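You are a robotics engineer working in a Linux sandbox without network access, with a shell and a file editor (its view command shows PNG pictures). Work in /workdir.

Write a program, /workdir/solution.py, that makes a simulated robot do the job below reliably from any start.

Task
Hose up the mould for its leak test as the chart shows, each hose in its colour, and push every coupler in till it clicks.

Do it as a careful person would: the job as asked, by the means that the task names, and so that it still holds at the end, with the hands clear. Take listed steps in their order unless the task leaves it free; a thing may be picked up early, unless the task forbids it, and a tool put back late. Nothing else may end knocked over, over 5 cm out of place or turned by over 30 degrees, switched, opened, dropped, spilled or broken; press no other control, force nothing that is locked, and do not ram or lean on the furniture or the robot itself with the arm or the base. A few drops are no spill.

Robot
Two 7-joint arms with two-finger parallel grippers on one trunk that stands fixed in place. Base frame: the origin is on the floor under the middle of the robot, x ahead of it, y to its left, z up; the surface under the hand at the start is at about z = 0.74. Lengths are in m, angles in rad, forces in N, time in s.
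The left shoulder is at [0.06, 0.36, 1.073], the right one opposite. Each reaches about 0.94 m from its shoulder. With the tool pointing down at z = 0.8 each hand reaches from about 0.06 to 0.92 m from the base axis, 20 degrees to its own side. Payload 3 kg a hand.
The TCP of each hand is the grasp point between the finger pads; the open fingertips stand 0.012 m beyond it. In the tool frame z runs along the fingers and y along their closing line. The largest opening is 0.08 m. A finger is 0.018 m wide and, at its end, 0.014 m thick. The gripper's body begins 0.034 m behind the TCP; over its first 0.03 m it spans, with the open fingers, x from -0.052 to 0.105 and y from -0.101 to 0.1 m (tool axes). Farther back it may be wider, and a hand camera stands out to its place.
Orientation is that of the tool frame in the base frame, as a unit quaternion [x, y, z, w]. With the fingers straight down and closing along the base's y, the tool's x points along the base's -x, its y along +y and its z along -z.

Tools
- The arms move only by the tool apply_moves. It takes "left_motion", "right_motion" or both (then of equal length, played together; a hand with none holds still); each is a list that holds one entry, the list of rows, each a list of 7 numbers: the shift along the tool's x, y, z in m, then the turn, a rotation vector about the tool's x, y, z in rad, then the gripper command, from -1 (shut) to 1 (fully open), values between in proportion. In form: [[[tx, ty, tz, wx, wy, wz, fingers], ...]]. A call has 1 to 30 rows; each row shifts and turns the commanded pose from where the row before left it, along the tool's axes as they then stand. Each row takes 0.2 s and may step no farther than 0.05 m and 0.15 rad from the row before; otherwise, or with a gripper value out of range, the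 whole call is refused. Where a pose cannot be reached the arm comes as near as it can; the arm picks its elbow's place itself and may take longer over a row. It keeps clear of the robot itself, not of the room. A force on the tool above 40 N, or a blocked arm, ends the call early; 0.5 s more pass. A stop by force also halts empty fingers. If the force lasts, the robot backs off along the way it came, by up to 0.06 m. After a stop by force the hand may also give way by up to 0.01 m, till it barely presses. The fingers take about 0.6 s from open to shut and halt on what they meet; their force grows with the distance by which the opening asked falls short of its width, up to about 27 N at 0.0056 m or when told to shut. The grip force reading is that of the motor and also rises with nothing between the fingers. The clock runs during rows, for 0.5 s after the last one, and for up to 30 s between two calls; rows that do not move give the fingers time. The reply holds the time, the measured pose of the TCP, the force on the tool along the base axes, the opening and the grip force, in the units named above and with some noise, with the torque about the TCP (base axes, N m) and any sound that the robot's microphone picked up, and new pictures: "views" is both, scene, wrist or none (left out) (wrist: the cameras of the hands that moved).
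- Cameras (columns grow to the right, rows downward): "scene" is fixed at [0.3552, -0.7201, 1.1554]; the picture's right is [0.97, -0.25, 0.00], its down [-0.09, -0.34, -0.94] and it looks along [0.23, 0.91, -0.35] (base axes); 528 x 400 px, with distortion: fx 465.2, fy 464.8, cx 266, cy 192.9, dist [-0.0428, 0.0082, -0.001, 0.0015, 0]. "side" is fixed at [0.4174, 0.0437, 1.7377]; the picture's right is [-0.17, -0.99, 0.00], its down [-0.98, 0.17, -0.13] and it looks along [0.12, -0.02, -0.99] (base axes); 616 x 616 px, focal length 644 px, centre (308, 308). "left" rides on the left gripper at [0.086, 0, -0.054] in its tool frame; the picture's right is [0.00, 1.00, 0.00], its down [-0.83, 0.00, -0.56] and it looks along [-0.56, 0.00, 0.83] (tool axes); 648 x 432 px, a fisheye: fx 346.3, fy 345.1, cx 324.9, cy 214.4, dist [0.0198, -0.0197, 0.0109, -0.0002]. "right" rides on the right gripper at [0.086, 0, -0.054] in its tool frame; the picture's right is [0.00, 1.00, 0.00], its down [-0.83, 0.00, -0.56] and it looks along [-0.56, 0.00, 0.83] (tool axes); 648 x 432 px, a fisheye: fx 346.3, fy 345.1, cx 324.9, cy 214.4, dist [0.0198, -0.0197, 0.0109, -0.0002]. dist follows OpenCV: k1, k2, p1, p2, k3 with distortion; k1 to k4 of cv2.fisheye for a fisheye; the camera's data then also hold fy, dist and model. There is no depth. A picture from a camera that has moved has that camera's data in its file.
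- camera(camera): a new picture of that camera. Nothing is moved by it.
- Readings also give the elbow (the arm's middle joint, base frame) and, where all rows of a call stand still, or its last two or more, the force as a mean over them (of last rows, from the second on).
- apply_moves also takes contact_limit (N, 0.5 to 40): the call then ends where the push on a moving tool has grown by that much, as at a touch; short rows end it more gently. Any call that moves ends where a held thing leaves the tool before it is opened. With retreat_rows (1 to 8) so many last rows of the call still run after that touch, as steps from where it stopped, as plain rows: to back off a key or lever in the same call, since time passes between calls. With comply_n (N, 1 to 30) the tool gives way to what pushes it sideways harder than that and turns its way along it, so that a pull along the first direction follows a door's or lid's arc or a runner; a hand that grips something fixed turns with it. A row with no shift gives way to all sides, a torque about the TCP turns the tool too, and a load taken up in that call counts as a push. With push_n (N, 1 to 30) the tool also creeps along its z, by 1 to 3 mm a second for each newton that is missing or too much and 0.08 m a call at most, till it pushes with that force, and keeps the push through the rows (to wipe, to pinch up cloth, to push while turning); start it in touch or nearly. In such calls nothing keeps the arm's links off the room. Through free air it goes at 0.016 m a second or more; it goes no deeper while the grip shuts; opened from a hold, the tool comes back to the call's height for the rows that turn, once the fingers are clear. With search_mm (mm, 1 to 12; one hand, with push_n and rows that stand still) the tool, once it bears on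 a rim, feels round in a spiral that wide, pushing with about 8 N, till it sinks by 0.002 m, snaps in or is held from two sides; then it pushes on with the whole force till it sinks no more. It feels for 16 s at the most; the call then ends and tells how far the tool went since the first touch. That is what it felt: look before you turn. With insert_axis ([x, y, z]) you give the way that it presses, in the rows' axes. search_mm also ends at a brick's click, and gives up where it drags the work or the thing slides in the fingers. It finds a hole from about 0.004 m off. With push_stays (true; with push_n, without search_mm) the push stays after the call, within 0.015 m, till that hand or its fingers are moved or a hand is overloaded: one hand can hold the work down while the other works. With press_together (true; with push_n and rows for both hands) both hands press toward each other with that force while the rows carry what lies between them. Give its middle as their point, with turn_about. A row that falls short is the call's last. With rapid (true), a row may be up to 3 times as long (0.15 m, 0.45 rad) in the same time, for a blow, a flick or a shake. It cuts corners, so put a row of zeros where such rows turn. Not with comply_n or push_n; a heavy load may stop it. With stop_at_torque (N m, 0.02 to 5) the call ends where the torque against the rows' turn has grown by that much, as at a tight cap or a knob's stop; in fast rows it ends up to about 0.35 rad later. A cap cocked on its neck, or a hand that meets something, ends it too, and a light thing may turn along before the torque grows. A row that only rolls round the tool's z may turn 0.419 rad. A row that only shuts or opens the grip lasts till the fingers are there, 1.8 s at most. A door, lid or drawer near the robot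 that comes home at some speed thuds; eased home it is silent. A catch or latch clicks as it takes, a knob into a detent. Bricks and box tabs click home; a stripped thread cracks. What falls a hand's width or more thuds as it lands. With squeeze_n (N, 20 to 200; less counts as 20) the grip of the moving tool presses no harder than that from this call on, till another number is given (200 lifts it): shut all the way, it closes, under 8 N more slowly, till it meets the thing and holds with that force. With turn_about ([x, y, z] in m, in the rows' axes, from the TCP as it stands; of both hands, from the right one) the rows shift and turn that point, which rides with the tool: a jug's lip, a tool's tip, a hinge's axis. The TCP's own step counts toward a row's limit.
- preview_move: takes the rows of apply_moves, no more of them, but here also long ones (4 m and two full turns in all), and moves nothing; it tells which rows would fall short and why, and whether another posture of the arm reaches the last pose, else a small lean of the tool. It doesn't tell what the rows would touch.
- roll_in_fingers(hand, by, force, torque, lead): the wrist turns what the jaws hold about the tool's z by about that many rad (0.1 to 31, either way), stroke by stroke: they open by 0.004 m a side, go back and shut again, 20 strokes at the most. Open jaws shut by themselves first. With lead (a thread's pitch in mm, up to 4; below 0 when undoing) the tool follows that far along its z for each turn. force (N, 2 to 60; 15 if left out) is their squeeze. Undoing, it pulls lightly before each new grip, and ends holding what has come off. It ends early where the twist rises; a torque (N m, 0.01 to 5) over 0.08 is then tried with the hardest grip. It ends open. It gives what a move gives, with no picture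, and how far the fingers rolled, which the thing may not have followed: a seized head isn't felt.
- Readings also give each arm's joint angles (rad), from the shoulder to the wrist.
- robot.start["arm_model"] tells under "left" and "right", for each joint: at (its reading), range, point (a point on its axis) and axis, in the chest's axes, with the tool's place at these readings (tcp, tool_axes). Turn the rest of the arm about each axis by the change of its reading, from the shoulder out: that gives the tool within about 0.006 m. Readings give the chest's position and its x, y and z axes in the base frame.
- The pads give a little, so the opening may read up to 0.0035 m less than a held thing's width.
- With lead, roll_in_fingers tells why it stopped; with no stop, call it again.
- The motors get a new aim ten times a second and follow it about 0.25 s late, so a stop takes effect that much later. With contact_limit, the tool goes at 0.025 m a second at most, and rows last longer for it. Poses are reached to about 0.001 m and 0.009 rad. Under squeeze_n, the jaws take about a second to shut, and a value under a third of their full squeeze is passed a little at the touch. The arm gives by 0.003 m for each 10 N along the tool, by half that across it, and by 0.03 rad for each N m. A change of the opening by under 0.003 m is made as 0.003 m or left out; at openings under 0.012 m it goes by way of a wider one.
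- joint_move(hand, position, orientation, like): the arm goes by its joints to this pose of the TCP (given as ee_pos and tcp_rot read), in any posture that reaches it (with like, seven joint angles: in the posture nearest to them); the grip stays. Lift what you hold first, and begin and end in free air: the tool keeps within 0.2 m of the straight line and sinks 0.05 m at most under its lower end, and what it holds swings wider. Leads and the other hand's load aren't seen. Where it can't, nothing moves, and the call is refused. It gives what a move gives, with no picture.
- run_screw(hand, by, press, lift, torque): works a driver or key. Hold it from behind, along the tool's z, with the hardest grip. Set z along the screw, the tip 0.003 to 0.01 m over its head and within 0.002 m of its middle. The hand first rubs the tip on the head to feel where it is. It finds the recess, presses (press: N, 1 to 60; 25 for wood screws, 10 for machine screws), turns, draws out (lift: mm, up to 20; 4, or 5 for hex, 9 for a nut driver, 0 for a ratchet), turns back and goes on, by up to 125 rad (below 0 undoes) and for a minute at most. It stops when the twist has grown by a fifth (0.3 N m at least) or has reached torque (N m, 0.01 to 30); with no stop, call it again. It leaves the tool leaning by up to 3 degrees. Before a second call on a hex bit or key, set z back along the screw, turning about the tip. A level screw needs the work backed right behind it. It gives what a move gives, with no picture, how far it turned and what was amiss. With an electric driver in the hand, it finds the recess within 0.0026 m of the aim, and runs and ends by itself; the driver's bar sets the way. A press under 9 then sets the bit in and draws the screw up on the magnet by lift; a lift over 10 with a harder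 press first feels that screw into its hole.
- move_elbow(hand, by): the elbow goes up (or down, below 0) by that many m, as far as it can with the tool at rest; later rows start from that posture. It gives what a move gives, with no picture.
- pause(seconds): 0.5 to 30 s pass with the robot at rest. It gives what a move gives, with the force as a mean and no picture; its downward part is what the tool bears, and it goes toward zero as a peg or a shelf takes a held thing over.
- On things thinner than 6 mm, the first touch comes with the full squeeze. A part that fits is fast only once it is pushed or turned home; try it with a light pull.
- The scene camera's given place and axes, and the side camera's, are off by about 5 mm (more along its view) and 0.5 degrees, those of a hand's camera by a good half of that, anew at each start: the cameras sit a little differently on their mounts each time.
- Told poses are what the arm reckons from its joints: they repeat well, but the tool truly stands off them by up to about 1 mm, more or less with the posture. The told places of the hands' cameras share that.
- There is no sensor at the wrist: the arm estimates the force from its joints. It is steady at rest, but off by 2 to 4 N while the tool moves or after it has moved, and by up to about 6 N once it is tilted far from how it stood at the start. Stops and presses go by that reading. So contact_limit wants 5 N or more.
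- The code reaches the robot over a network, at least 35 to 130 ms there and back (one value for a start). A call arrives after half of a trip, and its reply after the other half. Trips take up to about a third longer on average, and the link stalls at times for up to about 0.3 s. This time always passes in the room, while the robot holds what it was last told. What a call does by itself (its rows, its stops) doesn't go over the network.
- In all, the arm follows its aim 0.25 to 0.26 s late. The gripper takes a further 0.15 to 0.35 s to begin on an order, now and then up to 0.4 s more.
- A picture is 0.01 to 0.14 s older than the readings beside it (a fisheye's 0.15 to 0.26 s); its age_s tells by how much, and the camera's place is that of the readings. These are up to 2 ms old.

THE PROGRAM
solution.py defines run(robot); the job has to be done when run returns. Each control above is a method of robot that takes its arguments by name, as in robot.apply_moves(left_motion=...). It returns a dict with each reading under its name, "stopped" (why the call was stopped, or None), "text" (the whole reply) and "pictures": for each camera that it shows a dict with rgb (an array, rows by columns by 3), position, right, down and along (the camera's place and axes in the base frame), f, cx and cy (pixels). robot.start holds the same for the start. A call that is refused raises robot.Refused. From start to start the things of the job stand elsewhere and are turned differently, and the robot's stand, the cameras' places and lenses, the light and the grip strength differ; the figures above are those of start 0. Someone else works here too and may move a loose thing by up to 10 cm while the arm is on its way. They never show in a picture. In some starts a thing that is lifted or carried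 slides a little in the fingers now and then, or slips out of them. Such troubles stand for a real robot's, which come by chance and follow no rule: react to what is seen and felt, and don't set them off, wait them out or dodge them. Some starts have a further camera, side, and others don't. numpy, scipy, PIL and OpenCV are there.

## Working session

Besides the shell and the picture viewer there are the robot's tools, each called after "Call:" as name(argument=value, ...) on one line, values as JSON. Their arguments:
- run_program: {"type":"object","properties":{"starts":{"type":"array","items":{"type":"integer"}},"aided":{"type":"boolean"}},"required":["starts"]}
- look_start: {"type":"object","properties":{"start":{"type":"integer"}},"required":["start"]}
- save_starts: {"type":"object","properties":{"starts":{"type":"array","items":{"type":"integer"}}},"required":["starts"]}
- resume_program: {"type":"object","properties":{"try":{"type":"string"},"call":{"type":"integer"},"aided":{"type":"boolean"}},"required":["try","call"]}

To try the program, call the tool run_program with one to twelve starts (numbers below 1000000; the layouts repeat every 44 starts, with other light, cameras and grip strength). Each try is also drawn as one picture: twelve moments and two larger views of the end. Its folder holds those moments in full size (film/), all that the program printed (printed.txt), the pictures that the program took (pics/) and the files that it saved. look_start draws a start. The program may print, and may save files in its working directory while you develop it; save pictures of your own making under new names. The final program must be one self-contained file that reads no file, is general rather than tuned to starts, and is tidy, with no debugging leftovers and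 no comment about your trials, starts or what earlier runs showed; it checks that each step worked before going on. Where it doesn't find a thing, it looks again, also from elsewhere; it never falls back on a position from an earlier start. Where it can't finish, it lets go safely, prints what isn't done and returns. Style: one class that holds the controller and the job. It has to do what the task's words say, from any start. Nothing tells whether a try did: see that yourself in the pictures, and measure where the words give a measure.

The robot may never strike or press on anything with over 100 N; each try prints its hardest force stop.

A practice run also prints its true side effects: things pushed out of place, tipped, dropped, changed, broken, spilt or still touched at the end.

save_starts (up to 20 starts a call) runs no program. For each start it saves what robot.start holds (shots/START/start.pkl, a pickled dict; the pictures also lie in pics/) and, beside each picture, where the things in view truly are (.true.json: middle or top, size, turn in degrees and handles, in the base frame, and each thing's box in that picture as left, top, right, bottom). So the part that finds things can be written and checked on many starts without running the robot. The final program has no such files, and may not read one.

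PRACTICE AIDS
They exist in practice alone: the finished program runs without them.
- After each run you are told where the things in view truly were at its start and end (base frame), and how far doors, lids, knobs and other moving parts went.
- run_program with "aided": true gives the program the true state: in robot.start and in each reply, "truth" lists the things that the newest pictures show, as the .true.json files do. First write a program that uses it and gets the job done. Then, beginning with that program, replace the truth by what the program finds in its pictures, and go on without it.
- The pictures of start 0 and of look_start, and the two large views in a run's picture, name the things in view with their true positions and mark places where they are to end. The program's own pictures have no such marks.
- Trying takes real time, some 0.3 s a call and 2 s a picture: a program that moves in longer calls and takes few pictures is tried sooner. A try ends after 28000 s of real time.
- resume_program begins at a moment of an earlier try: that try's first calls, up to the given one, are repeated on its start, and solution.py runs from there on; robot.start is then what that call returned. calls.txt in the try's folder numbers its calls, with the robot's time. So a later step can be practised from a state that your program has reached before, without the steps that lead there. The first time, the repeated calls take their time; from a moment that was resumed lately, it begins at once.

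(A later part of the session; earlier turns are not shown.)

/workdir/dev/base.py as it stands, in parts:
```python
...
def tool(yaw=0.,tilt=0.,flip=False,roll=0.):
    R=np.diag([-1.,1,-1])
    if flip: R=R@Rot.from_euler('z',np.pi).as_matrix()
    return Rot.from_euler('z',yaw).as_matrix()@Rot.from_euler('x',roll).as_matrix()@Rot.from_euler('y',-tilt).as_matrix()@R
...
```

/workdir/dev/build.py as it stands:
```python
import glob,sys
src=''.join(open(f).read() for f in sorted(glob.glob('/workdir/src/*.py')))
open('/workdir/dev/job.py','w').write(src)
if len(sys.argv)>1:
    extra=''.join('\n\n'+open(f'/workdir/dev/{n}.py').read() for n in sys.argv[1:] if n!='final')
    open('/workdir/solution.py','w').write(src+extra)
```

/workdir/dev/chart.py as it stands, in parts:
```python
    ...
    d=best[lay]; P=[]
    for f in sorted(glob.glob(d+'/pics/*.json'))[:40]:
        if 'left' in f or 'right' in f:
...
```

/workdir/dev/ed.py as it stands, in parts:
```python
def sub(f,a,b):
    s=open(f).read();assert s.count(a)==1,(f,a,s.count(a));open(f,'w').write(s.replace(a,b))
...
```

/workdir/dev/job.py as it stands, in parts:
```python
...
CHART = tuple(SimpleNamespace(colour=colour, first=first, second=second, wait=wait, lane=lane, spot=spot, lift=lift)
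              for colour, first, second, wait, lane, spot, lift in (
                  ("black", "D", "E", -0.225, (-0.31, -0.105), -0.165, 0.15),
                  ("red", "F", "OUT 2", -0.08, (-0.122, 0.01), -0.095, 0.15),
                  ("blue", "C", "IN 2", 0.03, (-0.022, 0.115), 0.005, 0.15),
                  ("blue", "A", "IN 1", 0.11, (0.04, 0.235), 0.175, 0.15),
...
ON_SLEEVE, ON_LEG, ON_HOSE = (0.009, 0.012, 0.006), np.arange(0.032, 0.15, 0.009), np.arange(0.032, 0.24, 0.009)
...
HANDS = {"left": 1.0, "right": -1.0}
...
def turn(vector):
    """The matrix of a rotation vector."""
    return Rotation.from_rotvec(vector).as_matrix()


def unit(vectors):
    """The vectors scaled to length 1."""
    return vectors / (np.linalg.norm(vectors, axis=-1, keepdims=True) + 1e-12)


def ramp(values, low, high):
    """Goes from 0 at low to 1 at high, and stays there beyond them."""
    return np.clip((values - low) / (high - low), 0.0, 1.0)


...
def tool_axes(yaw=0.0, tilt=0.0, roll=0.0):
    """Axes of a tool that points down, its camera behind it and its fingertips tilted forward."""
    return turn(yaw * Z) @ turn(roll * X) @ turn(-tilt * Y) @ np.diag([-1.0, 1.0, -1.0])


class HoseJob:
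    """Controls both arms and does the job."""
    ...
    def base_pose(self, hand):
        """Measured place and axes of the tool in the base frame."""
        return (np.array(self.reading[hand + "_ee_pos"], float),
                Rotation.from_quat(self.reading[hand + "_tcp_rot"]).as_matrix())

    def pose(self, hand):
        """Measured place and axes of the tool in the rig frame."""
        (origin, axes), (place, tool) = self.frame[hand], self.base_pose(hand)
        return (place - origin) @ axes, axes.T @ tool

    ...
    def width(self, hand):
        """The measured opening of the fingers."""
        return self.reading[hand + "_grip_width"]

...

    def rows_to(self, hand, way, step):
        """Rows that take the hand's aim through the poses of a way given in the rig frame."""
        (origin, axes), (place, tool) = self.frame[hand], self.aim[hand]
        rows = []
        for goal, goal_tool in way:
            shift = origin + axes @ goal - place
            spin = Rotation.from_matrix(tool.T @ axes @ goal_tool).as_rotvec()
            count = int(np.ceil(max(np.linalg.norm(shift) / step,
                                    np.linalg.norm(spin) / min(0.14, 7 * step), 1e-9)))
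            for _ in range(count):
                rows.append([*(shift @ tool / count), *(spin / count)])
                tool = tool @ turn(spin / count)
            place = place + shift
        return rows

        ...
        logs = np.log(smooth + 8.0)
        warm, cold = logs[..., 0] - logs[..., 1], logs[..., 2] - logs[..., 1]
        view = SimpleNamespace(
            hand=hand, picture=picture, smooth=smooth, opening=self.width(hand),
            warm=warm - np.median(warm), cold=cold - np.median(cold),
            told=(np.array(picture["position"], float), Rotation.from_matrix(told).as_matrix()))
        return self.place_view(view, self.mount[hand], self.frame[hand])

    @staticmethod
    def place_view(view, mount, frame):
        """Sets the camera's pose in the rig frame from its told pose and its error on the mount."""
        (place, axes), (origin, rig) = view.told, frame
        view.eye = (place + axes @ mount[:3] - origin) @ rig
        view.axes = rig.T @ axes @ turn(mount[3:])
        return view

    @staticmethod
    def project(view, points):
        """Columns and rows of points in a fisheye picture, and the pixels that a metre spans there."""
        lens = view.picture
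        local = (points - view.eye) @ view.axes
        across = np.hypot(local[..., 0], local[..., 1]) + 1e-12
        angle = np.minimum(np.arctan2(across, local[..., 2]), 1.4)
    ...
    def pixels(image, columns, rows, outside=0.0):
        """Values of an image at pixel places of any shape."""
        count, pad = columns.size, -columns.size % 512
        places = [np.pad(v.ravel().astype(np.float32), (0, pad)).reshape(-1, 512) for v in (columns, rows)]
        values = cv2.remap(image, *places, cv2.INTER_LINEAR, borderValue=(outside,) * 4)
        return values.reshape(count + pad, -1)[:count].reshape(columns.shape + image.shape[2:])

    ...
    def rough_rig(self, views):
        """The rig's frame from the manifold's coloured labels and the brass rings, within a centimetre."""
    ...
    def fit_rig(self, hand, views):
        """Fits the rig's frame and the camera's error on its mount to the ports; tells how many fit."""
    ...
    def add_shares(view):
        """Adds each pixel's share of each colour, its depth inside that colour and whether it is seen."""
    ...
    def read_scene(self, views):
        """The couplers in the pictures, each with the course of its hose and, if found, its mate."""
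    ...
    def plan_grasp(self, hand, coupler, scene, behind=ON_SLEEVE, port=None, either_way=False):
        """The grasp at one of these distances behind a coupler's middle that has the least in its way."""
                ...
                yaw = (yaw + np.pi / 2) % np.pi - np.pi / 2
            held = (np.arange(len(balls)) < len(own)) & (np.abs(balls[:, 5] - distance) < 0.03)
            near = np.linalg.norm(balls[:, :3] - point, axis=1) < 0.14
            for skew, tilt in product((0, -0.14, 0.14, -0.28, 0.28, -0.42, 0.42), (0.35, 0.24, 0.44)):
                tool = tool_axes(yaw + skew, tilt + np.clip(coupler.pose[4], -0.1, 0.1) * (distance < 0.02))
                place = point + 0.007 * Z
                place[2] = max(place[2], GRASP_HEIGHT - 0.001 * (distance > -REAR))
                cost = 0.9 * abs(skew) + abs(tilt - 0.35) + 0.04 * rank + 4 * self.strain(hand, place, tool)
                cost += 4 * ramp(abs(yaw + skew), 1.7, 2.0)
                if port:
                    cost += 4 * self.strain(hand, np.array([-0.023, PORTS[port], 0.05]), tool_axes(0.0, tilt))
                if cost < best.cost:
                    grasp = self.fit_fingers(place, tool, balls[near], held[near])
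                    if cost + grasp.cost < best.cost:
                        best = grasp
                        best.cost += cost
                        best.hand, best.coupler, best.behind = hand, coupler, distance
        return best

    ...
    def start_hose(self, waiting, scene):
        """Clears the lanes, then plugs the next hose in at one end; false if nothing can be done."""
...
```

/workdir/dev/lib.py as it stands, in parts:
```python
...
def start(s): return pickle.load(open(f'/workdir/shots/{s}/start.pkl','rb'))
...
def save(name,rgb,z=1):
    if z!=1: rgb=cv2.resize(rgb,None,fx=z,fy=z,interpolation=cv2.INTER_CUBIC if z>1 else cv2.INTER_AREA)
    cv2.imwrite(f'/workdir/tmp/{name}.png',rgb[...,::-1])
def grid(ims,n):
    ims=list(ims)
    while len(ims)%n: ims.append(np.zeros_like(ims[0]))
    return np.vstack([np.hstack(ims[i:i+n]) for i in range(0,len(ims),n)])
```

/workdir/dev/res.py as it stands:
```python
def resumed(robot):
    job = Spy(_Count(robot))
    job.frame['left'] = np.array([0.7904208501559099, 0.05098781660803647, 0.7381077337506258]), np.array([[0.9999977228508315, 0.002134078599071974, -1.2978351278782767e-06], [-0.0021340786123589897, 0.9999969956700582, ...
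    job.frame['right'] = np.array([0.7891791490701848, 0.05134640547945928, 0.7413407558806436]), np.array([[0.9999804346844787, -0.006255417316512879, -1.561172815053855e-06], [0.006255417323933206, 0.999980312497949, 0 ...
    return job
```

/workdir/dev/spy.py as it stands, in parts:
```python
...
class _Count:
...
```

View /workdir/runs/035_start50051/film.png

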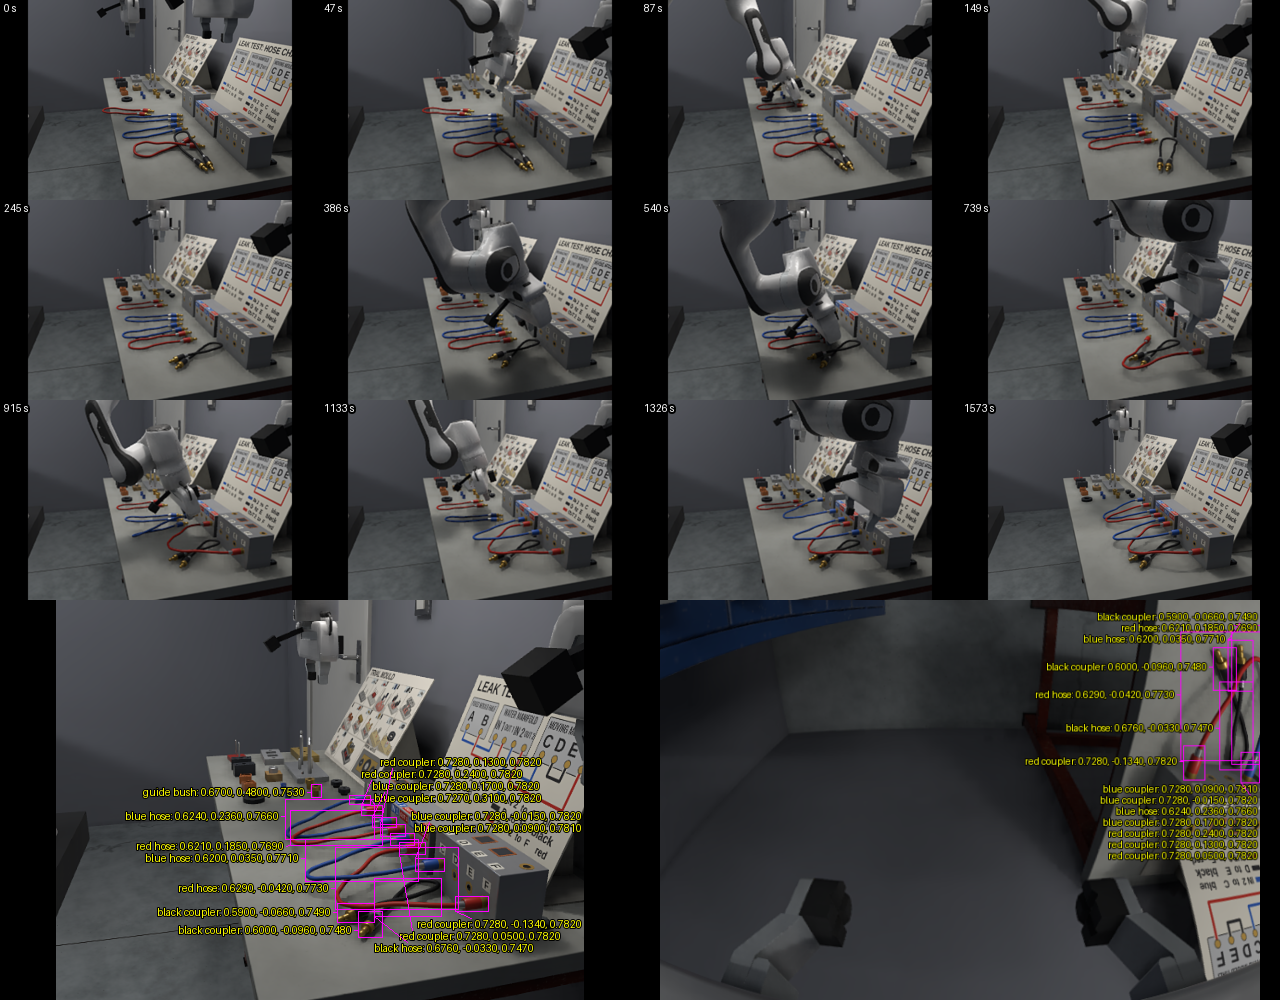

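```bash
cd /workdir; cat dev/top.py; cat dev/rec.py; cat dev/mkres.py; ls runs/035_start50051/pics | grep png | tr '\n' ' ' | sed 's/.png//g; s/_left/l/g; s/_right/r/g' | cut -c1-1500
```

```text
from rec import *
import sys
def top(R,cycle,z=.004,res=.001,box=(-.33,.07,-.33,.42)):
    S=[x for x in R if x['tag']=='survey' and x['cycle']==cycle];j,V=mk(S)
    gx,gy=np.meshgrid(np.arange(box[1],box[0],-res),np.arange(box[3],box[2],-res),indexing='ij');G=np.stack([gx,gy,0*gx+z],-1)
    best=np.full(gx.shape,9.);im=np.zeros(gx.shape+(3,),np.uint8)
    for v in V:
        j.add_shares(v);c,r,s=j.project(v,G);ok=j.pixels(v.seen,c,r)>0.02
        d=np.where(ok,np.abs(gy-v.eye[1])+(0.2 if v.eye[2]>.25 else 0),8);m=d<best;best[m]=d[m];im[m]=np.clip(j.pixels(v.picture['rgb'],c,r)[m]*1.25,0,255)
    cv2.putText(im,str(cycle),(5,20),0,.7,(255,255,0),2);return im
if __name__=='__main__':
    R=records(glob.glob('/workdir/runs/'+sys.argv[1])[0]);cs=[int(a) for a in sys.argv[2:]]
    save('a',grid([top(R,c) for c in cs],2 if len(cs)>1 else 1),.85 if len(cs)>1 else 1.3)
from lib import *
import job, importlib, os
from job import *
np.set_printoptions(precision=3,suppress=True,linewidth=170)
def rundir(r): return glob.glob(f'/workdir/runs/{r:03d}_*')[0] if isinstance(r,int) else r
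def records(r):
    d=rundir(r);out=[];f=open(d+'/views.pkl','rb')
    J=[(n,json.load(open(n))) for n in sorted(glob.glob(d+'/pics/*_left.json')+glob.glob(d+'/pics/*_right.json'))]
    k=0
    while True:
        try: x=pickle.load(f)
        except EOFError: break
        for i in list(range(k,len(J)))+list(range(k)):
            n,m=J[i]
            if np.allclose(m['position'],x['picture']['position'],atol=6e-5) and abs(m['age_s']-x['picture']['age_s'])<1e-3: x['file']=n[:-4]+'png';k=i+1;break
        out.append(x)
    return out
def rgb(x): return cv2.imread(x['file'])[...,::-1].copy()
class _R: start=start(0)
def mk(recs):
    j=HoseJob(_R);V=[]
    for x in recs:
        h=x['hand'];j.frame[h]=x['frame'];j.mount[h]=x['mount'];j.reading.update(x['reading'])
        V.append(j.view(h,{'pictures':{h:dict(x['picture'],rgb=rgb(x))}}))
    return j,V
def surveys(R,tag='survey',n=3):
    S=[x for x in R if x['tag']==tag];return [S[i:i+n] for i in range(0,len(S)-n+1,n)]
def true_couplers(x):
    o,a=x['frame'];H=[];k=-1
    for t in x['truth'] or []:
        if t['name'].endswith(' hose'):k+=1
        elif 'coupler' in t['name']:
            u=heading(np.radians(t['yaw']+90),np.radians(90-t['tilt']))
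            H.append((t['name'].split()[0],k,(np.array(t['centre'])-o)@a,u@a))
    return H
import sys,glob
from rec import *
def prelude(run):
    R=records(glob.glob('/workdir/runs/'+run)[0]);out='def resumed(robot):\n    job = Spy(_Count(robot))\n'
    for h in HANDS:
        x=[r for r in R if r['hand']==h and r['tag']=='survey'][0]
        out+=f'    job.frame[{h!r}] = np.array({x["frame"][0].tolist()}), np.array({x["frame"][1].tolist()}); job.mount[{h!r}] = np.array({x["mount"].tolist()})\n'
    open('/workdir/dev/res.py','w').write(out+'    return job\n')
prelude(sys.argv[1])
000l 000r 000_scene 000_side 001l 002r 005l 006l 007l 009l 010l 011l 013l 015r 017r 018r 019r 021r 022r 023r 026l 028l 029l 030l 032l 033l 036r 037r 040l 054l 056l 057l 058l 060l 061l 064r 065r 068l 081l 082l 084l 085l 086l 087l 090r 091r 093r 103l 104l 105l 107l 108l 109l 111r 113r 115r 125l 126l 127l 128l 129l 130l 133r 134r 136r 146l 147l 148l 149l 150l 151l 153r 155r 157r 166l 167l 168l 169l 171l 172l 174r 175r 177r 186l 187l 188l 189l 191l 192l 194r 195r 197r 206l 207l 208l 209l 210l 212l 214r 215r 217l 218l 219l 221l 222l 223l 225r 226r 228l 230l 231l 232l 233l 234l 236r 237r 238r 240l 242l 243l 244l 245l 246l 248r 249r 250r 252l 254l 255l 256l 257l 258l 260r 261r 263r 275l 276l 277l 278l 279l 280l 283r 284r 286l 290l 291l 293l 294l 295l 296l 298r 299r 301l 306l 307l 308l 309l 310l 311l 313r 314r 316l 325l 326l 327l 328l 329l 330l 332r 333r 336l 344l 345l 346l 347l 348l 349l 351r 353r 355l 366l 367l 369l 370l 371l 372l 374r 375r 377l 378l 379l 380l 381l 382l 384r 385r 387l 389l 390l 391l 392l 393l 395r 396r 397r 399l 400l 401l 402l 403l 404l 406r 407r 409r 411l 412l 413l 414l 415l 416l 418r 419r 421l 433l 434l 435l 436l 437l 438l 440r 441r 443l 467l 468l 469l 470l 471l 472l 474r 476r 478l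 479l 480l 481l 482l 483l 485r 486r 488l 489l 490l 491l 492l 493l 495r 496r 497r 500l 501l 502l 503l 504l 505l 507r 508r 509r 511l 512l 513l 514l 515l 516l 518r 519r 521l 533l 534l 535l 536l 537l 538l 540r 541r 543l 555l 556l 557l 558l 559l 560l 562r 563r 565l 566l 567l 568l 569l 570l 5
```

```bash
cd /workdir/dev; cat > off.py <<'E'
from rec import *
import sys,functools
def load(run):
    d=glob.glob('/workdir/runs/'+run)[0]
    F=[f for f in sorted(glob.glob(d+'/pics/*.json')) if re.search(r'_(left|right).json',f) and '/000_' not in f]
    j=HoseJob(_R)
    def view(f):
        h='left' if 'left' in f.split('/')[-1] else 'right'; p=json.load(open(f)); p['rgb']=cv2.imread(f[:-4]+'png')[...,::-1].copy(); p.setdefault('f',p.get('fx'))
        j.reading[h+'_grip_width']=.08
        v=j.view(h,{'pictures':{h:p}}); v.call=int(f.split('/')[-1][:3]); return v
    j.frame=dict.fromkeys(HANDS,j.rough_rig([view(f) for f in F[:2]]))
    for h,k in (('left',2),('right',9)):
        j.fit_rig(h,[view(f) for f in F[k:k+2]]); j.fit_rig(h,[view(f) for f in F[k:k+7]])
    groups=[[]];last=None
    for f in F[16:]:
        p=json.load(open(f)); h='left' if 'left' in f.split('/')[-1] else 'right'
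        if p['position'][2]<.74+.2: continue
        if h=='left' and last=='right': groups.append([])
        groups[-1].append(f); last=h
    return j,view,groups
def top(j,V,label,z=.004,res=.001,box=(-.33,.07,-.33,.12)):
    gx,gy=np.meshgrid(np.arange(box[1],box[0],-res),np.arange(box[3],box[2],-res),indexing='ij');G=np.stack([gx,gy,0*gx+z],-1)
    best=np.full(gx.shape,9.);im=np.zeros(gx.shape+(3,),np.uint8)
    for v in V:
        j.add_shares(v);c,r,s=j.project(v,G);ok=j.pixels(v.seen,c,r)>0.02
        d=np.where(ok,np.abs(gy-v.eye[1])+(0.2 if v.eye[2]>.25 else 0),8);m=d<best;best[m]=d[m];im[m]=np.clip(j.pixels(v.picture['rgb'],c,r)[m]*1.25,0,255)
    cv2.putText(im,str(label),(5,20),0,.7,(255,255,0),2);return im
def _c(c): return '%s%s(%.0f,%.0f,%.0f y%.0f)' % (c.colour[:3], '@' + c.port if c.port else '', *(c.middle * 1e3), np.degrees(c.yaw))
if __name__=='__main__':
    j,view,groups=load(sys.argv[1]); ims=[]
    for c in map(int,sys.argv[2:]):
        V=[view(f) for f in groups[c-1]]; ims.append(top(j,V,'%d call %d'%(c,V[0].call)))
    save('a',grid(ims,3),.95)
E
sed -i 's/^import sys,functools/import sys,re/' off.py; OMP_NUM_THREADS=1 python3 off.py '035_start50051' 2 3 4 5 6 7 8 9 14
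```

```text
Traceback (most recent call last):
  File "/workdir/dev/off.py", line 30, in <module>
    j,view,groups=load(sys.argv[1]); ims=[]
                  ~~~~^^^^^^^^^^^^^
  File "/workdir/dev/off.py", line 6, in load
    j=HoseJob(_R)
              ^^
NameError: name '_R' is not defined. Did you mean: '_c'?
```

View /workdir/tmp/a.png

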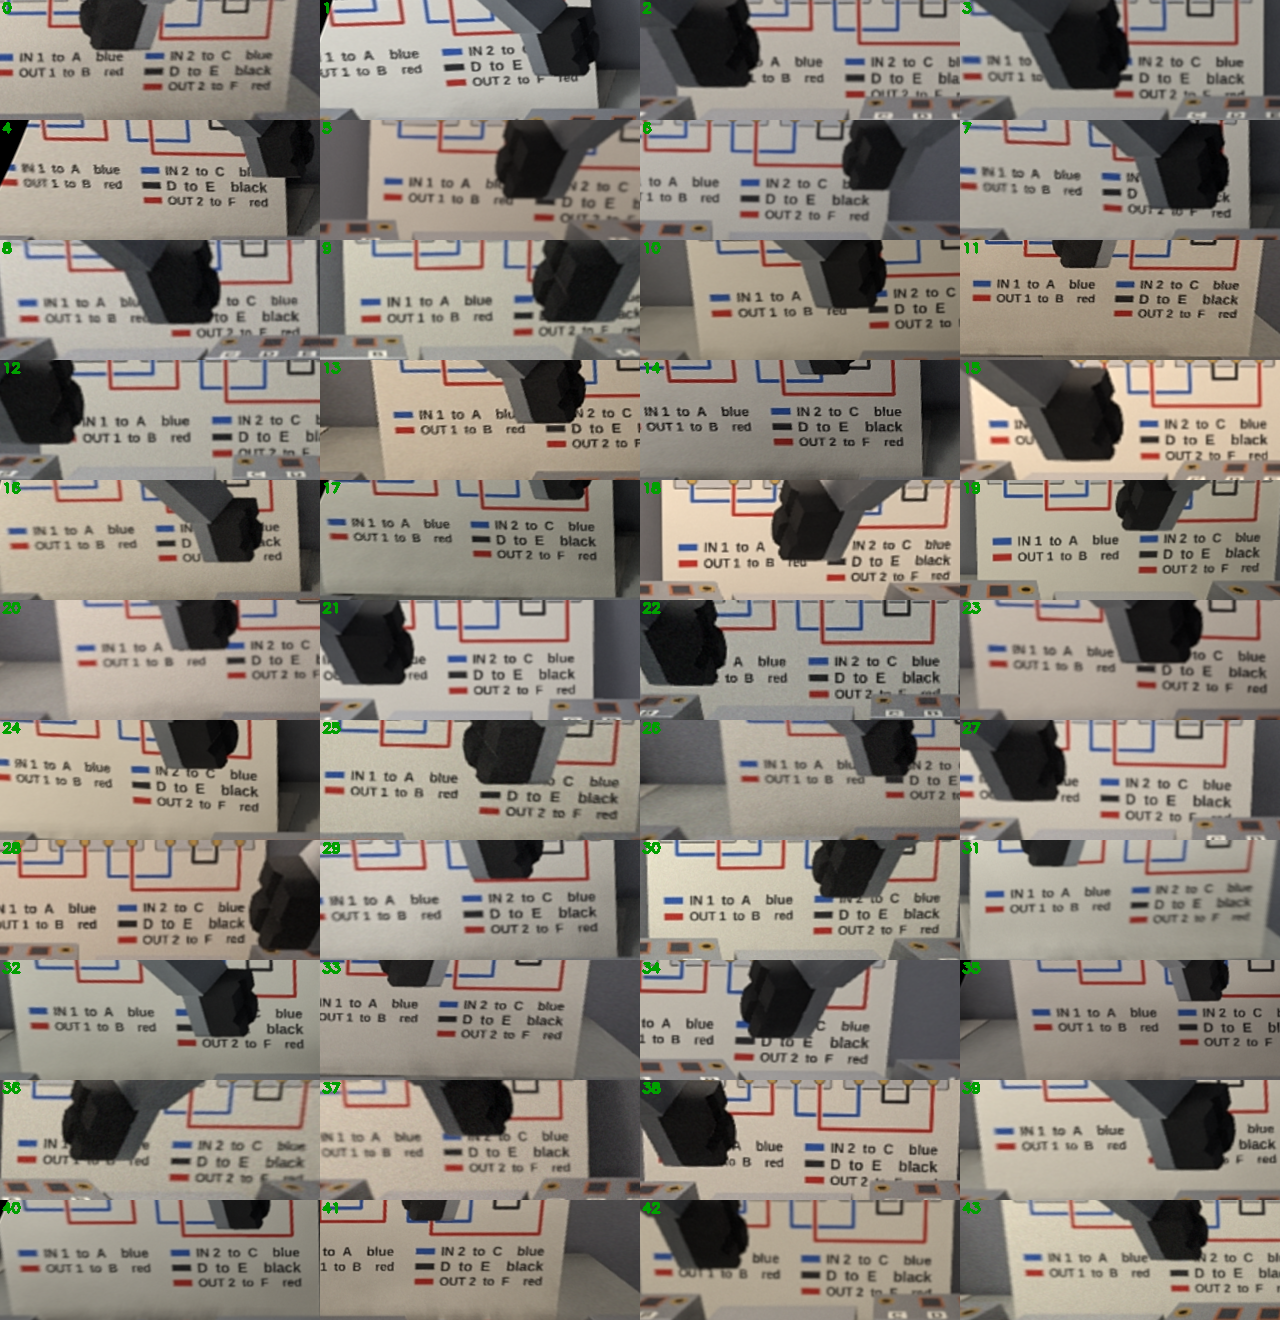

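```bash
cd /workdir/dev; sed -i 's/^from rec import \*/from rec import *\nfrom rec import _R/' off.py; OMP_NUM_THREADS=1 python3 off.py '035_start50051' 2 3 4 5 6 7 8 9 14 && echo ok
```

```text
ok
```

View /workdir/tmp/a.png

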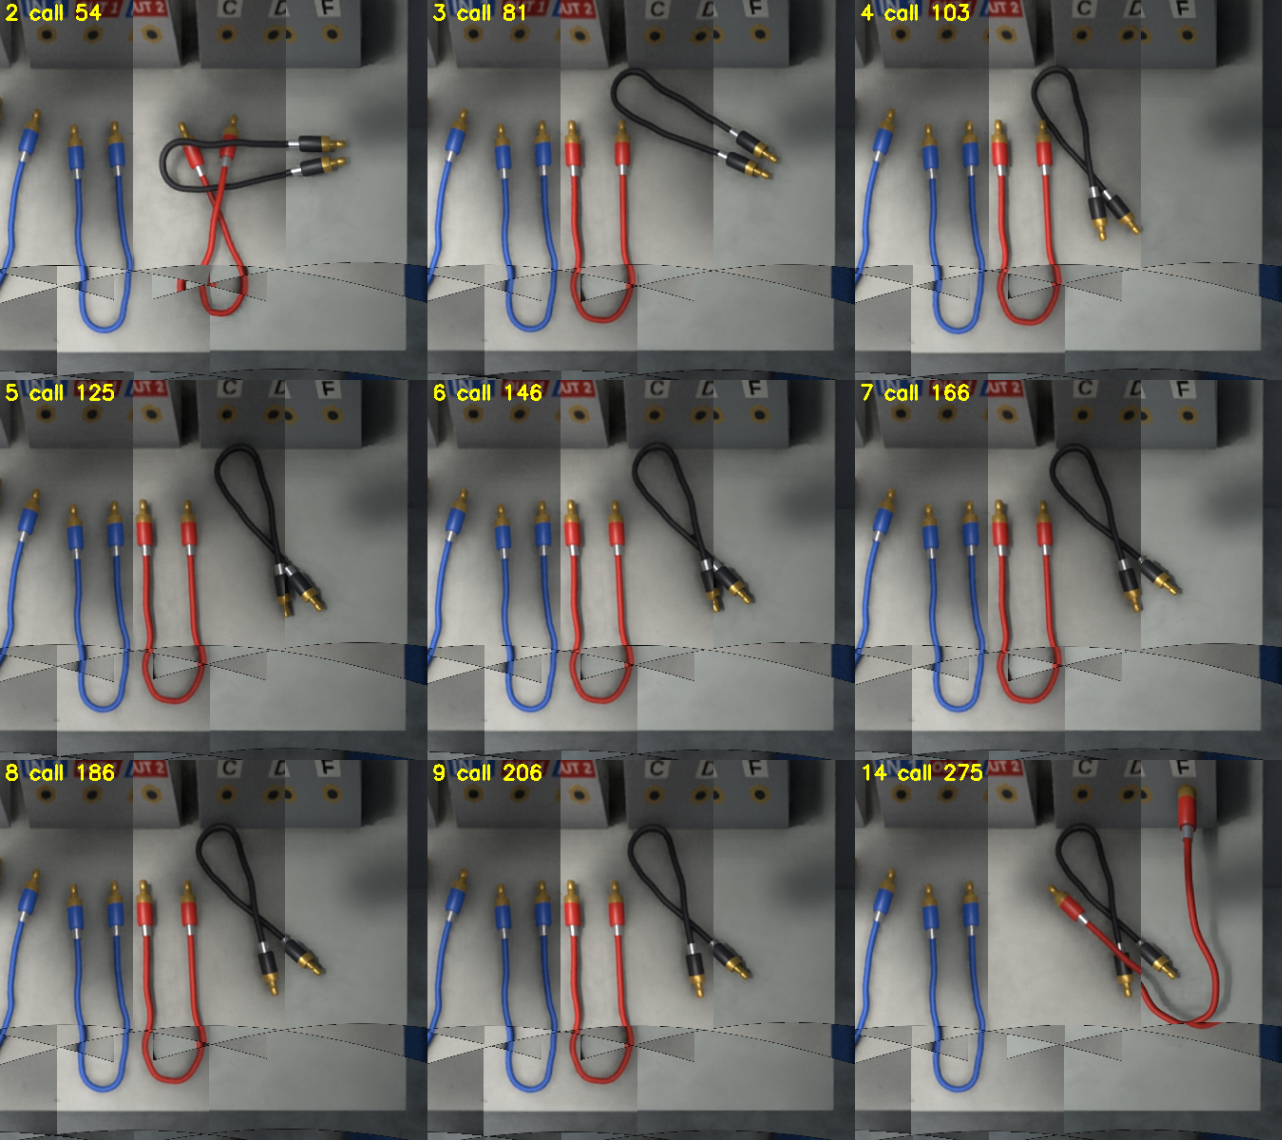

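```bash
cd /workdir/dev; python3 - <<'E'
from lib import *
s=start(0)
for h in ('left','right'):
    m=s['arm_model'][h]
    print(h,type(m), m.keys() if hasattr(m,'keys') else '')
    for j in m['joints'] if 'joints' in m else m: print('  ',j)
E
cat res.py | cut -c1-200; grep -rn "resumed" *.py | cut -c1-160
```

```text
left <class 'dict'> dict_keys(['at', 'range', 'point', 'axis', 'slides', 'tcp', 'tool_axes'])
   at
   range
   point
   axis
   slides
   tcp
   tool_axes
right <class 'dict'> dict_keys(['at', 'range', 'point', 'axis', 'slides', 'tcp', 'tool_axes'])
   at
   range
   point
   axis
   slides
   tcp
   tool_axes
def resumed(robot):
    job = Spy(_Count(robot))
    job.frame['left'] = np.array([0.7904208501559099, 0.05098781660803647, 0.7381077337506258]), np.array([[0.9999977228508315, 0.002134078599071974, -1.2978351278782767e-06], [-0.0021340786123589897,
    job.frame['right'] = np.array([0.7891791490701848, 0.05134640547945928, 0.7413407558806436]), np.array([[0.9999804346844787, -0.006255417316512879, -1.561172815053855e-06], [0.006255417323933206, 
    return job
mkres.py:4:    R=records(glob.glob('/workdir/runs/'+run)[0]);out='def resumed(robot):\n    job = Spy(_Count(robot))\n'
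res.py:1:def resumed(robot):
x5.py:2:    job = resumed(robot); scene = job.survey(); end = [c for c in scene if c.port][0]
```

```bash
cd /workdir/dev; OMP_NUM_THREADS=1 python3 - <<'E'
from off import *
s=start(0)
for h in ('left','right'): print(h,np.round(s['arm_model'][h]['range'],2).tolist())
j,view,groups=load('035_start50051')
out='def resumed(robot):\n    job = Spy(_Count(robot))\n'
for h in HANDS: out+=f'    job.frame[{h!r}] = np.array({j.frame[h][0].tolist()}), np.array({j.frame[h][1].tolist()}); job.mount[{h!r}] = np.array({j.mount[h].tolist()})\n'
open('res.py','w').write(out+'    return job\n')
E
cat > x9.py <<'E'
def run(robot):
    job = resumed(robot); first = True
    for hand, y in (('right', -0.22), ('right', -0.12), ('left', -0.08), ('left', 0.1), ('left', 0.28)):
        for x in (-0.13, -0.22):
            for tilt in (0.35, 0.0):
                out = []
                for yaw in (-180, -165, -150, -135, -120, 120, 135, 150, 165, 180):
                    job.aim[hand] = job.base_pose(hand)
                    a = np.radians(yaw); tool = tool_axes(a, tilt); p = np.array([x, y, 0.0165])
                    rows = job.rows_to(hand, [(np.array([x, y, .2]), tool_axes(a / 2, tilt)), (p - .075 * tool[:, 2] + .09 * Z, tool), (p, tool)], 0.045)
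                    R = []
                    for k in range(0, len(rows), 2):
                        r = np.array(rows[k:k + 2])
                        R.append([*r[0, :3], *r[0, 3:], 0.] if len(r) == 1 else [*(r[0, :3] + turn(r[0, 3:]) @ r[1, :3]), *Rotation.from_matrix(turn(r[0, 3:]) @ turn(r[1, 3:])).as_rotvec(), 0.])
                    r = robot.preview_move(**{hand + '_motion': [[[float(v) for v in row] for row in R]]})
                    log(hand, x, y, tilt, yaw, {k: v for k, v in r.items() if k != 'pictures'})
E
cd ..; python3 dev/build.py spy res x9
```

```text
left [[-2.86, 2.86], [-1.73, 1.73], [-2.86, 2.86], [0.1, 3.04], [-2.86, 2.86], [-0.58, 3.12], [-3.65, 2.08]]
right [[-2.86, 2.86], [-1.73, 1.73], [-2.86, 2.86], [0.1, 3.04], [-2.86, 2.86], [-0.58, 3.12], [-3.65, 2.08]]
```

Call:
resume_program(try="035_start50051", call=102)

```text
start 50051: the program ran to its end; ended at 258 s after 200 calls; force stops 0; side effects: none; picture: runs/036_start50051/film.png
truly, at the start (base frame, m): blue hose middle [0.541, 0.112, 0.744]; blue coupler middle [0.649, 0.142, 0.748], turned -85.0 degrees; blue coupler middle [0.652, 0.1, 0.748], turned -85.0 degrees; blue hose middle [0.565, 0.233, 0.744]; blue coupler middle [0.677, 0.229, 0.748], turned -107.0 degrees; blue coupler middle [0.665, 0.189, 0.748], turned -107.0 degrees; red hose middle [0.478, 0.339, 0.744]; red coupler middle [0.584, 0.305, 0.748], turned -119.0 degrees; red coupler middle [0.564, 0.268, 0.748], turned -119.0 degrees; red hose middle [0.551, -0.01, 0.753]; red coupler middle [0.651, 0.019, 0.75], turned 115.0 degrees; red coupler middle [0.659, -0.02, 0.749], turned 77.0 degrees; black hose middle [0.634, -0.02, 0.756]; black coupler middle [0.656, -0.116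, 0.75], turned -179.0 degrees; black coupler middle [0.634, -0.117, 0.748], turned -168.0 degrees; locating ring middle [0.525, 0.48, 0.745], turned -90.0 degrees
truly, at the end (base frame, m): blue hose middle [0.541, 0.114, 0.744]; blue coupler middle [0.649, 0.142, 0.748], turned -85.0 degrees; blue coupler middle [0.652, 0.101, 0.748], turned -87.0 degrees; blue hose middle [0.565, 0.233, 0.744]; blue coupler middle [0.677, 0.229, 0.748], turned -107.0 degrees; blue coupler middle [0.665, 0.189, 0.748], turned -107.0 degrees; red hose middle [0.542, 0.383, 0.744]; red coupler middle [0.649, 0.411, 0.748], turned -89.0 degrees; red coupler middle [0.652, 0.352, 0.748], turned -96.0 degrees; red hose middle [0.544, 0.039, 0.747]; red coupler middle [0.653, 0.021, 0.748], turned 93.0 degrees; red coupler middle [0.653, 0.067, 0.749], turned 93.0 degrees; black hose middle [0.674, -0.047, 0.747]; black coupler middle [0.588, -0.076, 0.749], turned 101.0 degrees; black coupler middle [0.59, -0.101, 0.748], turned 129.0 degrees; guide bush middle [0.67, 0.48, 0.753], turned -90.0 degrees
```

```bash
cd /workdir; head -3 runs/036_start50051/log.txt | cut -c1-700; awk '{k=$1" "$2" "$3" "$4; s=($0 ~ /short/ && $0 !~ /[Nn]o row|[Nn]one/) ? "X" : "."; o[k]=o[k] s; if(!(k in n)){n[k]=++c; K[c]=k}} END{for(i=1;i<=c;i++) print K[i], o[K[i]]}' runs/036_start50051/log.txt; cut -d' ' -f6- runs/036_start50051/log.txt | sed 's/[0-9.]\+/N/g' | sort | uniq -c | sort -rn | head -5 | cut -c1-500
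```

```text
right -0.13 -0.22 0.35 -180 {'stopped': None, 'text': 'right hand would fall short: row 10, 11, 12, 13, 14 (row 10: joint 2, 7 at its end (1 is at the shoulder); short by 0.007 m and 0.279 rad; another posture of the arm reaches the last pose)', 'right hand would fall short': 'row 10, 11, 12, 13, 14 (row 10: joint 2, 7 at its end (1 is at the shoulder); short by 0.007 m and 0.279 rad; another posture of the arm reaches the last pose)'}
right -0.13 -0.22 0.35 -165 {'stopped': None, 'text': 'right hand would fall short: row 10, 11, 12, 13 (row 10: joint 2, 7 at its end (1 is at the shoulder); short by 0.008 m and 0.279 rad; another posture of the arm reaches the last pose)', 'right hand would fall short': 'row 10, 11, 12, 13 (row 10: joint 2, 7 at its end (1 is at the shoulder); short by 0.008 m and 0.279 rad; another posture of the arm reaches the last pose)'}
right -0.13 -0.22 0.35 -150 {'stopped': None, 'text': 'right hand would fall short: row 10, 11, 12 (row 10: joint 2, 7 at its end (1 is at the shoulder); short by 0.01 m and 0.297 rad; another posture of the arm reaches the last pose)', 'right hand would fall short': 'row 10, 11, 12 (row 10: joint 2, 7 at its end (1 is at the shoulder); short by 0.01 m and 0.297 rad; another posture of the arm reaches the last pose)'}
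right -0.13 -0.22 0.35 ..........
right -0.13 -0.22 0.0 ..........
right -0.22 -0.22 0.35 ..........
right -0.22 -0.22 0.0 ..........
right -0.13 -0.12 0.35 ..........
right -0.13 -0.12 0.0 ..........
right -0.22 -0.12 0.35 ..........
right -0.22 -0.12 0.0 ..........
left -0.13 -0.08 0.35 ..........
left -0.13 -0.08 0.0 ..........
left -0.22 -0.08 0.35 ..........
left -0.22 -0.08 0.0 ..........
left -0.13 0.1 0.35 ..........
left -0.13 0.1 0.0 ..........
left -0.22 0.1 0.35 ..........
left -0.22 0.1 0.0 ..........
left -0.13 0.28 0.35 ..........
left -0.13 0.28 0.0 ..........
left -0.22 0.28 0.35 ..........
left -0.22 0.28 0.0 ..........
    133 {'stopped': None, 'text': 'every row is in reach', 'every row is in reach': ''}
      9 {'stopped': None, 'text': 'left hand would fall short: row N, N, N, N (row N: joint N, N at its end (N is at the shoulder); short by N m and N rad; another posture of the arm reaches the last pose)', 'left hand would fall short': 'row N, N, N, N (row N: joint N, N at its end (N is at the shoulder); short by N m and N rad; another posture of the arm reaches the last pose)'}
      8 {'stopped': None, 'text': 'right hand would fall short: row N, N, N, N (row N: joint N, N at its end (N is at the shoulder); short by N m and N rad; another posture of the arm reaches the last pose)', 'right hand would fall short': 'row N, N, N, N (row N: joint N, N at its end (N is at the shoulder); short by N m and N rad; another posture of the arm reaches the last pose)'}
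      8 {'stopped': None, 'text': 'left hand would fall short: row N, N, N (row N: joint N, N at its end (N is at the shoulder); short by N m and N rad; another posture of the arm reaches the last pose)', 'left hand would fall short': 'row N, N, N (row N: joint N, N at its end (N is at the shoulder); short by N m and N rad; another posture of the arm reaches the last pose)'}
      6 {'stopped': None, 'text': 'right hand would fall short: row N, N, N, N, N (row N: joint N, N at its end (N is at the shoulder); short by N m and N rad; another posture of the arm reaches the last pose)', 'right hand would fall short': 'row N, N, N, N, N (row N: joint N, N at its end (N is at the shoulder); short by N m and N rad; another posture of the arm reaches the last pose)'}
```

```bash
cd /workdir; awk '{k=$1" "$2" "$3" "$4; s=($0 ~ /fall short/) ? "X" : "."; o[k]=o[k] s; if(!(k in n)){n[k]=++c; K[c]=k}} END{for(i=1;i<=c;i++) print K[i], o[K[i]]}' runs/036_start50051/log.txt
```

```text
right -0.13 -0.22 0.35 XXXX......
right -0.13 -0.22 0.0 XXX.......
right -0.22 -0.22 0.35 XXXX......
right -0.22 -0.22 0.0 XXX.......
right -0.13 -0.12 0.35 XXXXX.....
right -0.13 -0.12 0.0 XXXX......
right -0.22 -0.12 0.35 XXXXX.....
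right -0.22 -0.12 0.0 XXXX......
left -0.13 -0.08 0.35 .....XXXXX
left -0.13 -0.08 0.0 ......XXXX
left -0.22 -0.08 0.35 .....XXXXX
left -0.22 -0.08 0.0 ......XXXX
left -0.13 0.1 0.35 .......XXX
left -0.13 0.1 0.0 .......XXX
left -0.22 0.1 0.35 .......XXX
left -0.22 0.1 0.0 .......XXX
left -0.13 0.28 0.35 ........XX
left -0.13 0.28 0.0 .........X
left -0.22 0.28 0.35 .........X
left -0.22 0.28 0.0 .........X
```

```bash
cd /workdir/dev; cat ed.py | head -20; cat > e11.py <<'E'
from ed import *
sub(M,'''    def rows_to(self, hand, way, step):
''','''    @staticmethod
    def inward_turn(hand, tool):
        """How far a tool is turned toward the other hand's side, which is the way its wrist turns farthest."""
        return (HANDS[hand] * np.arctan2(tool[0, 1], tool[1, 1]) + 2.2) % (2 * np.pi) - 2.2

    def rows_to(self, hand, way, step):
''')
sub(M,'''            count = int(np.ceil(max(''','''            inward = self.inward_turn(hand, axes @ goal_tool) - self.inward_turn(hand, tool)
            if HANDS[hand] * inward * (tool @ spin)[2] > 1.0:
                # The short way round would run into the wrist's stop.
                spin -= 2 * np.pi * unit(spin)
            count = int(np.ceil(max(''')
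sub(P,'''                cost += 4 * ramp(abs(yaw + skew), 1.7, 2.0)
                if port:
''','''                inward = self.inward_turn(hand, self.frame[hand][1] @ tool)
                cost += 4 * ramp(max(-inward, inward - 1.7), 1.7, 2.0) + 0.5 * ramp(inward, 1.7, 3.4)
                if port:
                    cost += 4 * ramp(inward, 1.7, 2.0)
''')
E
python3 e11.py; cd ..; python3 dev/build.py; cd dev; cat > t4.py <<'E'
from off import *
class T(HoseJob):
    def lay_out(self,g,y): self.out='lay %s %s b%.0f cost %.2f turn %.0f -> %.0f'%(g.hand,_c(g.coupler),g.behind*1e3,g.cost,np.degrees(self.inward_turn(g.hand,g.tool)),y*1e3)
    def plug(self,*a,**k): self.out='plug'
    def drag(self,g,s): self.out='drag %s b%.0f %s'%(_c(g.coupler),g.behind*1e3,s)
from off import _c
j,view,groups=load('035_start50051')
for c in (3,4,5,6,7,8):
    S=j.read_scene([view(f) for f in groups[c-1]]); t=T(_R); t.frame=j.frame; t.out=None; t.start_hose(list(CHART),S); print(c,[_c(x) for x in S if x.colour=='black'],t.out)
# direction of the turn
for hand in HANDS:
    for a,b in ((0,170),(0,200),(200,0),(0,-100),(-100,190),(0,-200),(-200,0),(100,-190),(0,180),(0,-180),(20,-20)):
        if not all(-2.2<-HANDS[hand]*np.radians(v)<4 for v in (a,b)): continue
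        t=T(_R); t.aim[hand]=(np.zeros(3),tool_axes(np.radians(a),0.0)); rows=t.rows_to(hand,[(np.zeros(3),tool_axes(np.radians(b),.35))],.045)
        tool=t.aim[hand][1]; tot=0; low=1
        for r in rows: tot+=(tool@r[3:])[2]; tool=tool@turn(r[3:]); low=min(low,-tool[2,2])
        print(hand,a,b,'turned %.0f'%np.degrees(tot),'err %.4f'%np.abs(tool-tool_axes(np.radians(b),.35)).max(),'max tilt %.0f'%np.degrees(np.arccos(low)))
E
OMP_NUM_THREADS=1 python3 t4.py
```

```text
def sub(f,a,b):
    s=open(f).read();assert s.count(a)==1,(f,a,s.count(a));open(f,'w').write(s.replace(a,b))
def between(f,a,b,new):
    s=open(f).read();i=s.index(a);k=s.index(b,i) if b else len(s);open(f,'w').write(s[:i]+new+s[k:])
H,I,M,C,G,S,P,A,J=['/workdir/src/'+n+'.py' for n in ('00_head','10_init','20_move','30_camera','40_rig','50_see','60_plan','70_act','80_job')]
SPY='/workdir/dev/spy.py'Traceback (most recent call last):
  File "/workdir/dev/t4.py", line 9, in <module>
    S=j.read_scene([view(f) for f in groups[c-1]]); t=T(_R); t.frame=j.frame; t.out=None; t.start_hose(list(CHART),S); print(c,[_c(x) for x in S if x.colour=='black'],t.out)
                                                        ^^
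NameError: name '_R' is not defined. Did you mean: '_c'?
```

```bash
cd /workdir/dev; sed -i 's/^from off import _c/from off import _c,_R/' t4.py; OMP_NUM_THREADS=1 python3 t4.py
```

```text
3 ['bla(-105,-214,8 y-115)', 'bla(-86,-224,8 y-123)'] drag bla(-86,-224,8 y-123) b41 [-0.029  0.07   0.   ]
4 ['bla(-155,-135,8 y-169)', 'bla(-153,-158,8 y-140)'] drag bla(-155,-135,8 y-169) b104 [ 0.013 -0.036  0.   ]
5 ['bla(-152,-177,8 y-169)', 'bla(-150,-201,8 y-140)'] drag bla(-152,-177,8 y-169) b104 [0.01  0.014 0.   ]
6 ['bla(-146,-177,8 y-164)', 'bla(-144,-200,8 y-135)'] drag bla(-146,-177,8 y-164) b104 [0.005 0.015 0.   ]
7 ['bla(-146,-167,8 y-163)', 'bla(-136,-197,8 y-131)'] drag bla(-146,-167,8 y-163) b113 [-0.001  0.002  0.   ]
8 ['bla(-149,-161,8 y-166)', 'bla(-137,-196,8 y-132)'] lay right bla(-149,-161,8 y-166) b6 cost 1.88 turn 170 -> -165
left 0 -100 turned -99 err 0.0000 max tilt 20
left 0 -200 turned -197 err 0.0000 max tilt 20
left -200 0 turned 197 err 0.0000 max tilt 20
left 100 -190 turned -275 err 0.0000 max tilt 34
left 0 -180 turned -177 err 0.0000 max tilt 20
left 20 -20 turned -40 err 0.0000 max tilt 20
right 0 170 turned 168 err 0.0000 max tilt 20
right 0 200 turned 197 err 0.0000 max tilt 20
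right 200 0 turned -197 err 0.0000 max tilt 20
right 0 -100 turned -99 err 0.0000 max tilt 20
right -100 190 turned 275 err 0.0000 max tilt 34
right 0 180 turned 177 err 0.0000 max tilt 20
right 20 -20 turned -40 err 0.0000 max tilt 20
```

```bash
cd /workdir/dev; cat > t5.py <<'E'
from off import *
from off import _c,_R
j,view,groups=load('035_start50051')
for c in (3,4,6):
    S=j.read_scene([view(f) for f in groups[c-1]]); t=HoseJob(_R); t.frame=j.frame
    for dx in (0,-.05):
        import copy; SS=copy.deepcopy(S)
        for e in SS:
            if e.colour=='black': e.pose[0]+=dx; e.middle=e.pose[:3]; e.course=e.course+[dx,0,0]
        for e in SS:
            if e.colour=='black':
                print(c,dx,_c(e),' '.join('%.0f:%.1f'%(b*1e3,t.plan_grasp('right',e,SS,[b]).cost) for b in (.009,*ON_LEG)))
E
OMP_NUM_THREADS=1 python3 t5.py
```

```text
3 0 bla(-105,-214,8 y-115) 9:inf 32:inf 41:inf 50:inf 59:inf 68:inf 77:inf 86:inf 95:inf 104:inf 113:inf 122:inf 131:inf 140:inf 149:inf
3 0 bla(-86,-224,8 y-123) 9:inf 32:inf 41:inf 50:inf 59:inf 68:inf 77:inf 86:inf 95:inf 104:inf 113:inf 122:inf 131:inf 140:inf 149:inf
3 -0.05 bla(-155,-214,8 y-115) 9:4.7 32:1.9 41:1.4 50:1.0 59:0.5 68:0.4 77:0.3 86:0.3 95:0.3 104:0.4 113:5.9 122:inf 131:inf 140:inf 149:inf
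3 -0.05 bla(-136,-224,8 y-123) 9:4.1 32:2.8 41:5.4 50:inf 59:inf 68:inf 77:inf 86:inf 95:inf 104:inf 113:inf 122:inf 131:inf 140:inf 149:inf
4 0 bla(-155,-135,8 y-169) 9:5.1 32:5.3 41:9.1 50:inf 59:inf 68:inf 77:inf 86:inf 95:inf 104:inf 113:inf 122:inf 131:inf 140:inf 149:inf
4 0 bla(-153,-158,8 y-140) 9:5.6 32:5.1 41:7.4 50:8.9 59:inf 68:inf 77:inf 86:inf 95:inf 104:inf 113:inf 122:inf 131:inf 140:inf 149:inf
4 -0.05 bla(-205,-135,8 y-169) 9:5.1 32:4.7 41:4.9 50:4.8 59:4.7 68:4.7 77:1.8 86:6.5 95:6.1 104:inf 113:inf 122:inf 131:inf 140:inf 149:inf
4 -0.05 bla(-203,-158,8 y-140) 9:5.6 32:5.1 41:5.6 50:5.1 59:5.1 68:5.9 77:5.9 86:6.2 95:5.3 104:6.3 113:8.8 122:inf 131:inf 140:inf 149:inf
6 0 bla(-146,-177,8 y-164) 9:5.4 32:9.0 41:inf 50:inf 59:inf 68:inf 77:inf 86:inf 95:inf 104:inf 113:inf 122:inf 131:inf 140:inf 149:inf
6 0 bla(-144,-200,8 y-135) 9:6.7 32:7.6 41:8.9 50:inf 59:inf 68:inf 77:inf 86:inf 95:inf 104:inf 113:inf 122:inf 131:inf 140:inf 149:inf
6 -0.05 bla(-196,-177,8 y-164) 9:5.4 32:4.9 41:4.9 50:4.8 59:4.7 68:2.5 77:6.7 86:6.4 95:inf 104:inf 113:inf 122:inf 131:inf 140:inf 149:inf
6 -0.05 bla(-194,-200,8 y-135) 9:6.7 32:5.7 41:6.0 50:5.2 59:6.4 68:6.9 77:7.1 86:5.3 95:4.1 104:5.0 113:4.8 122:inf 131:inf 140:inf 149:inf
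```

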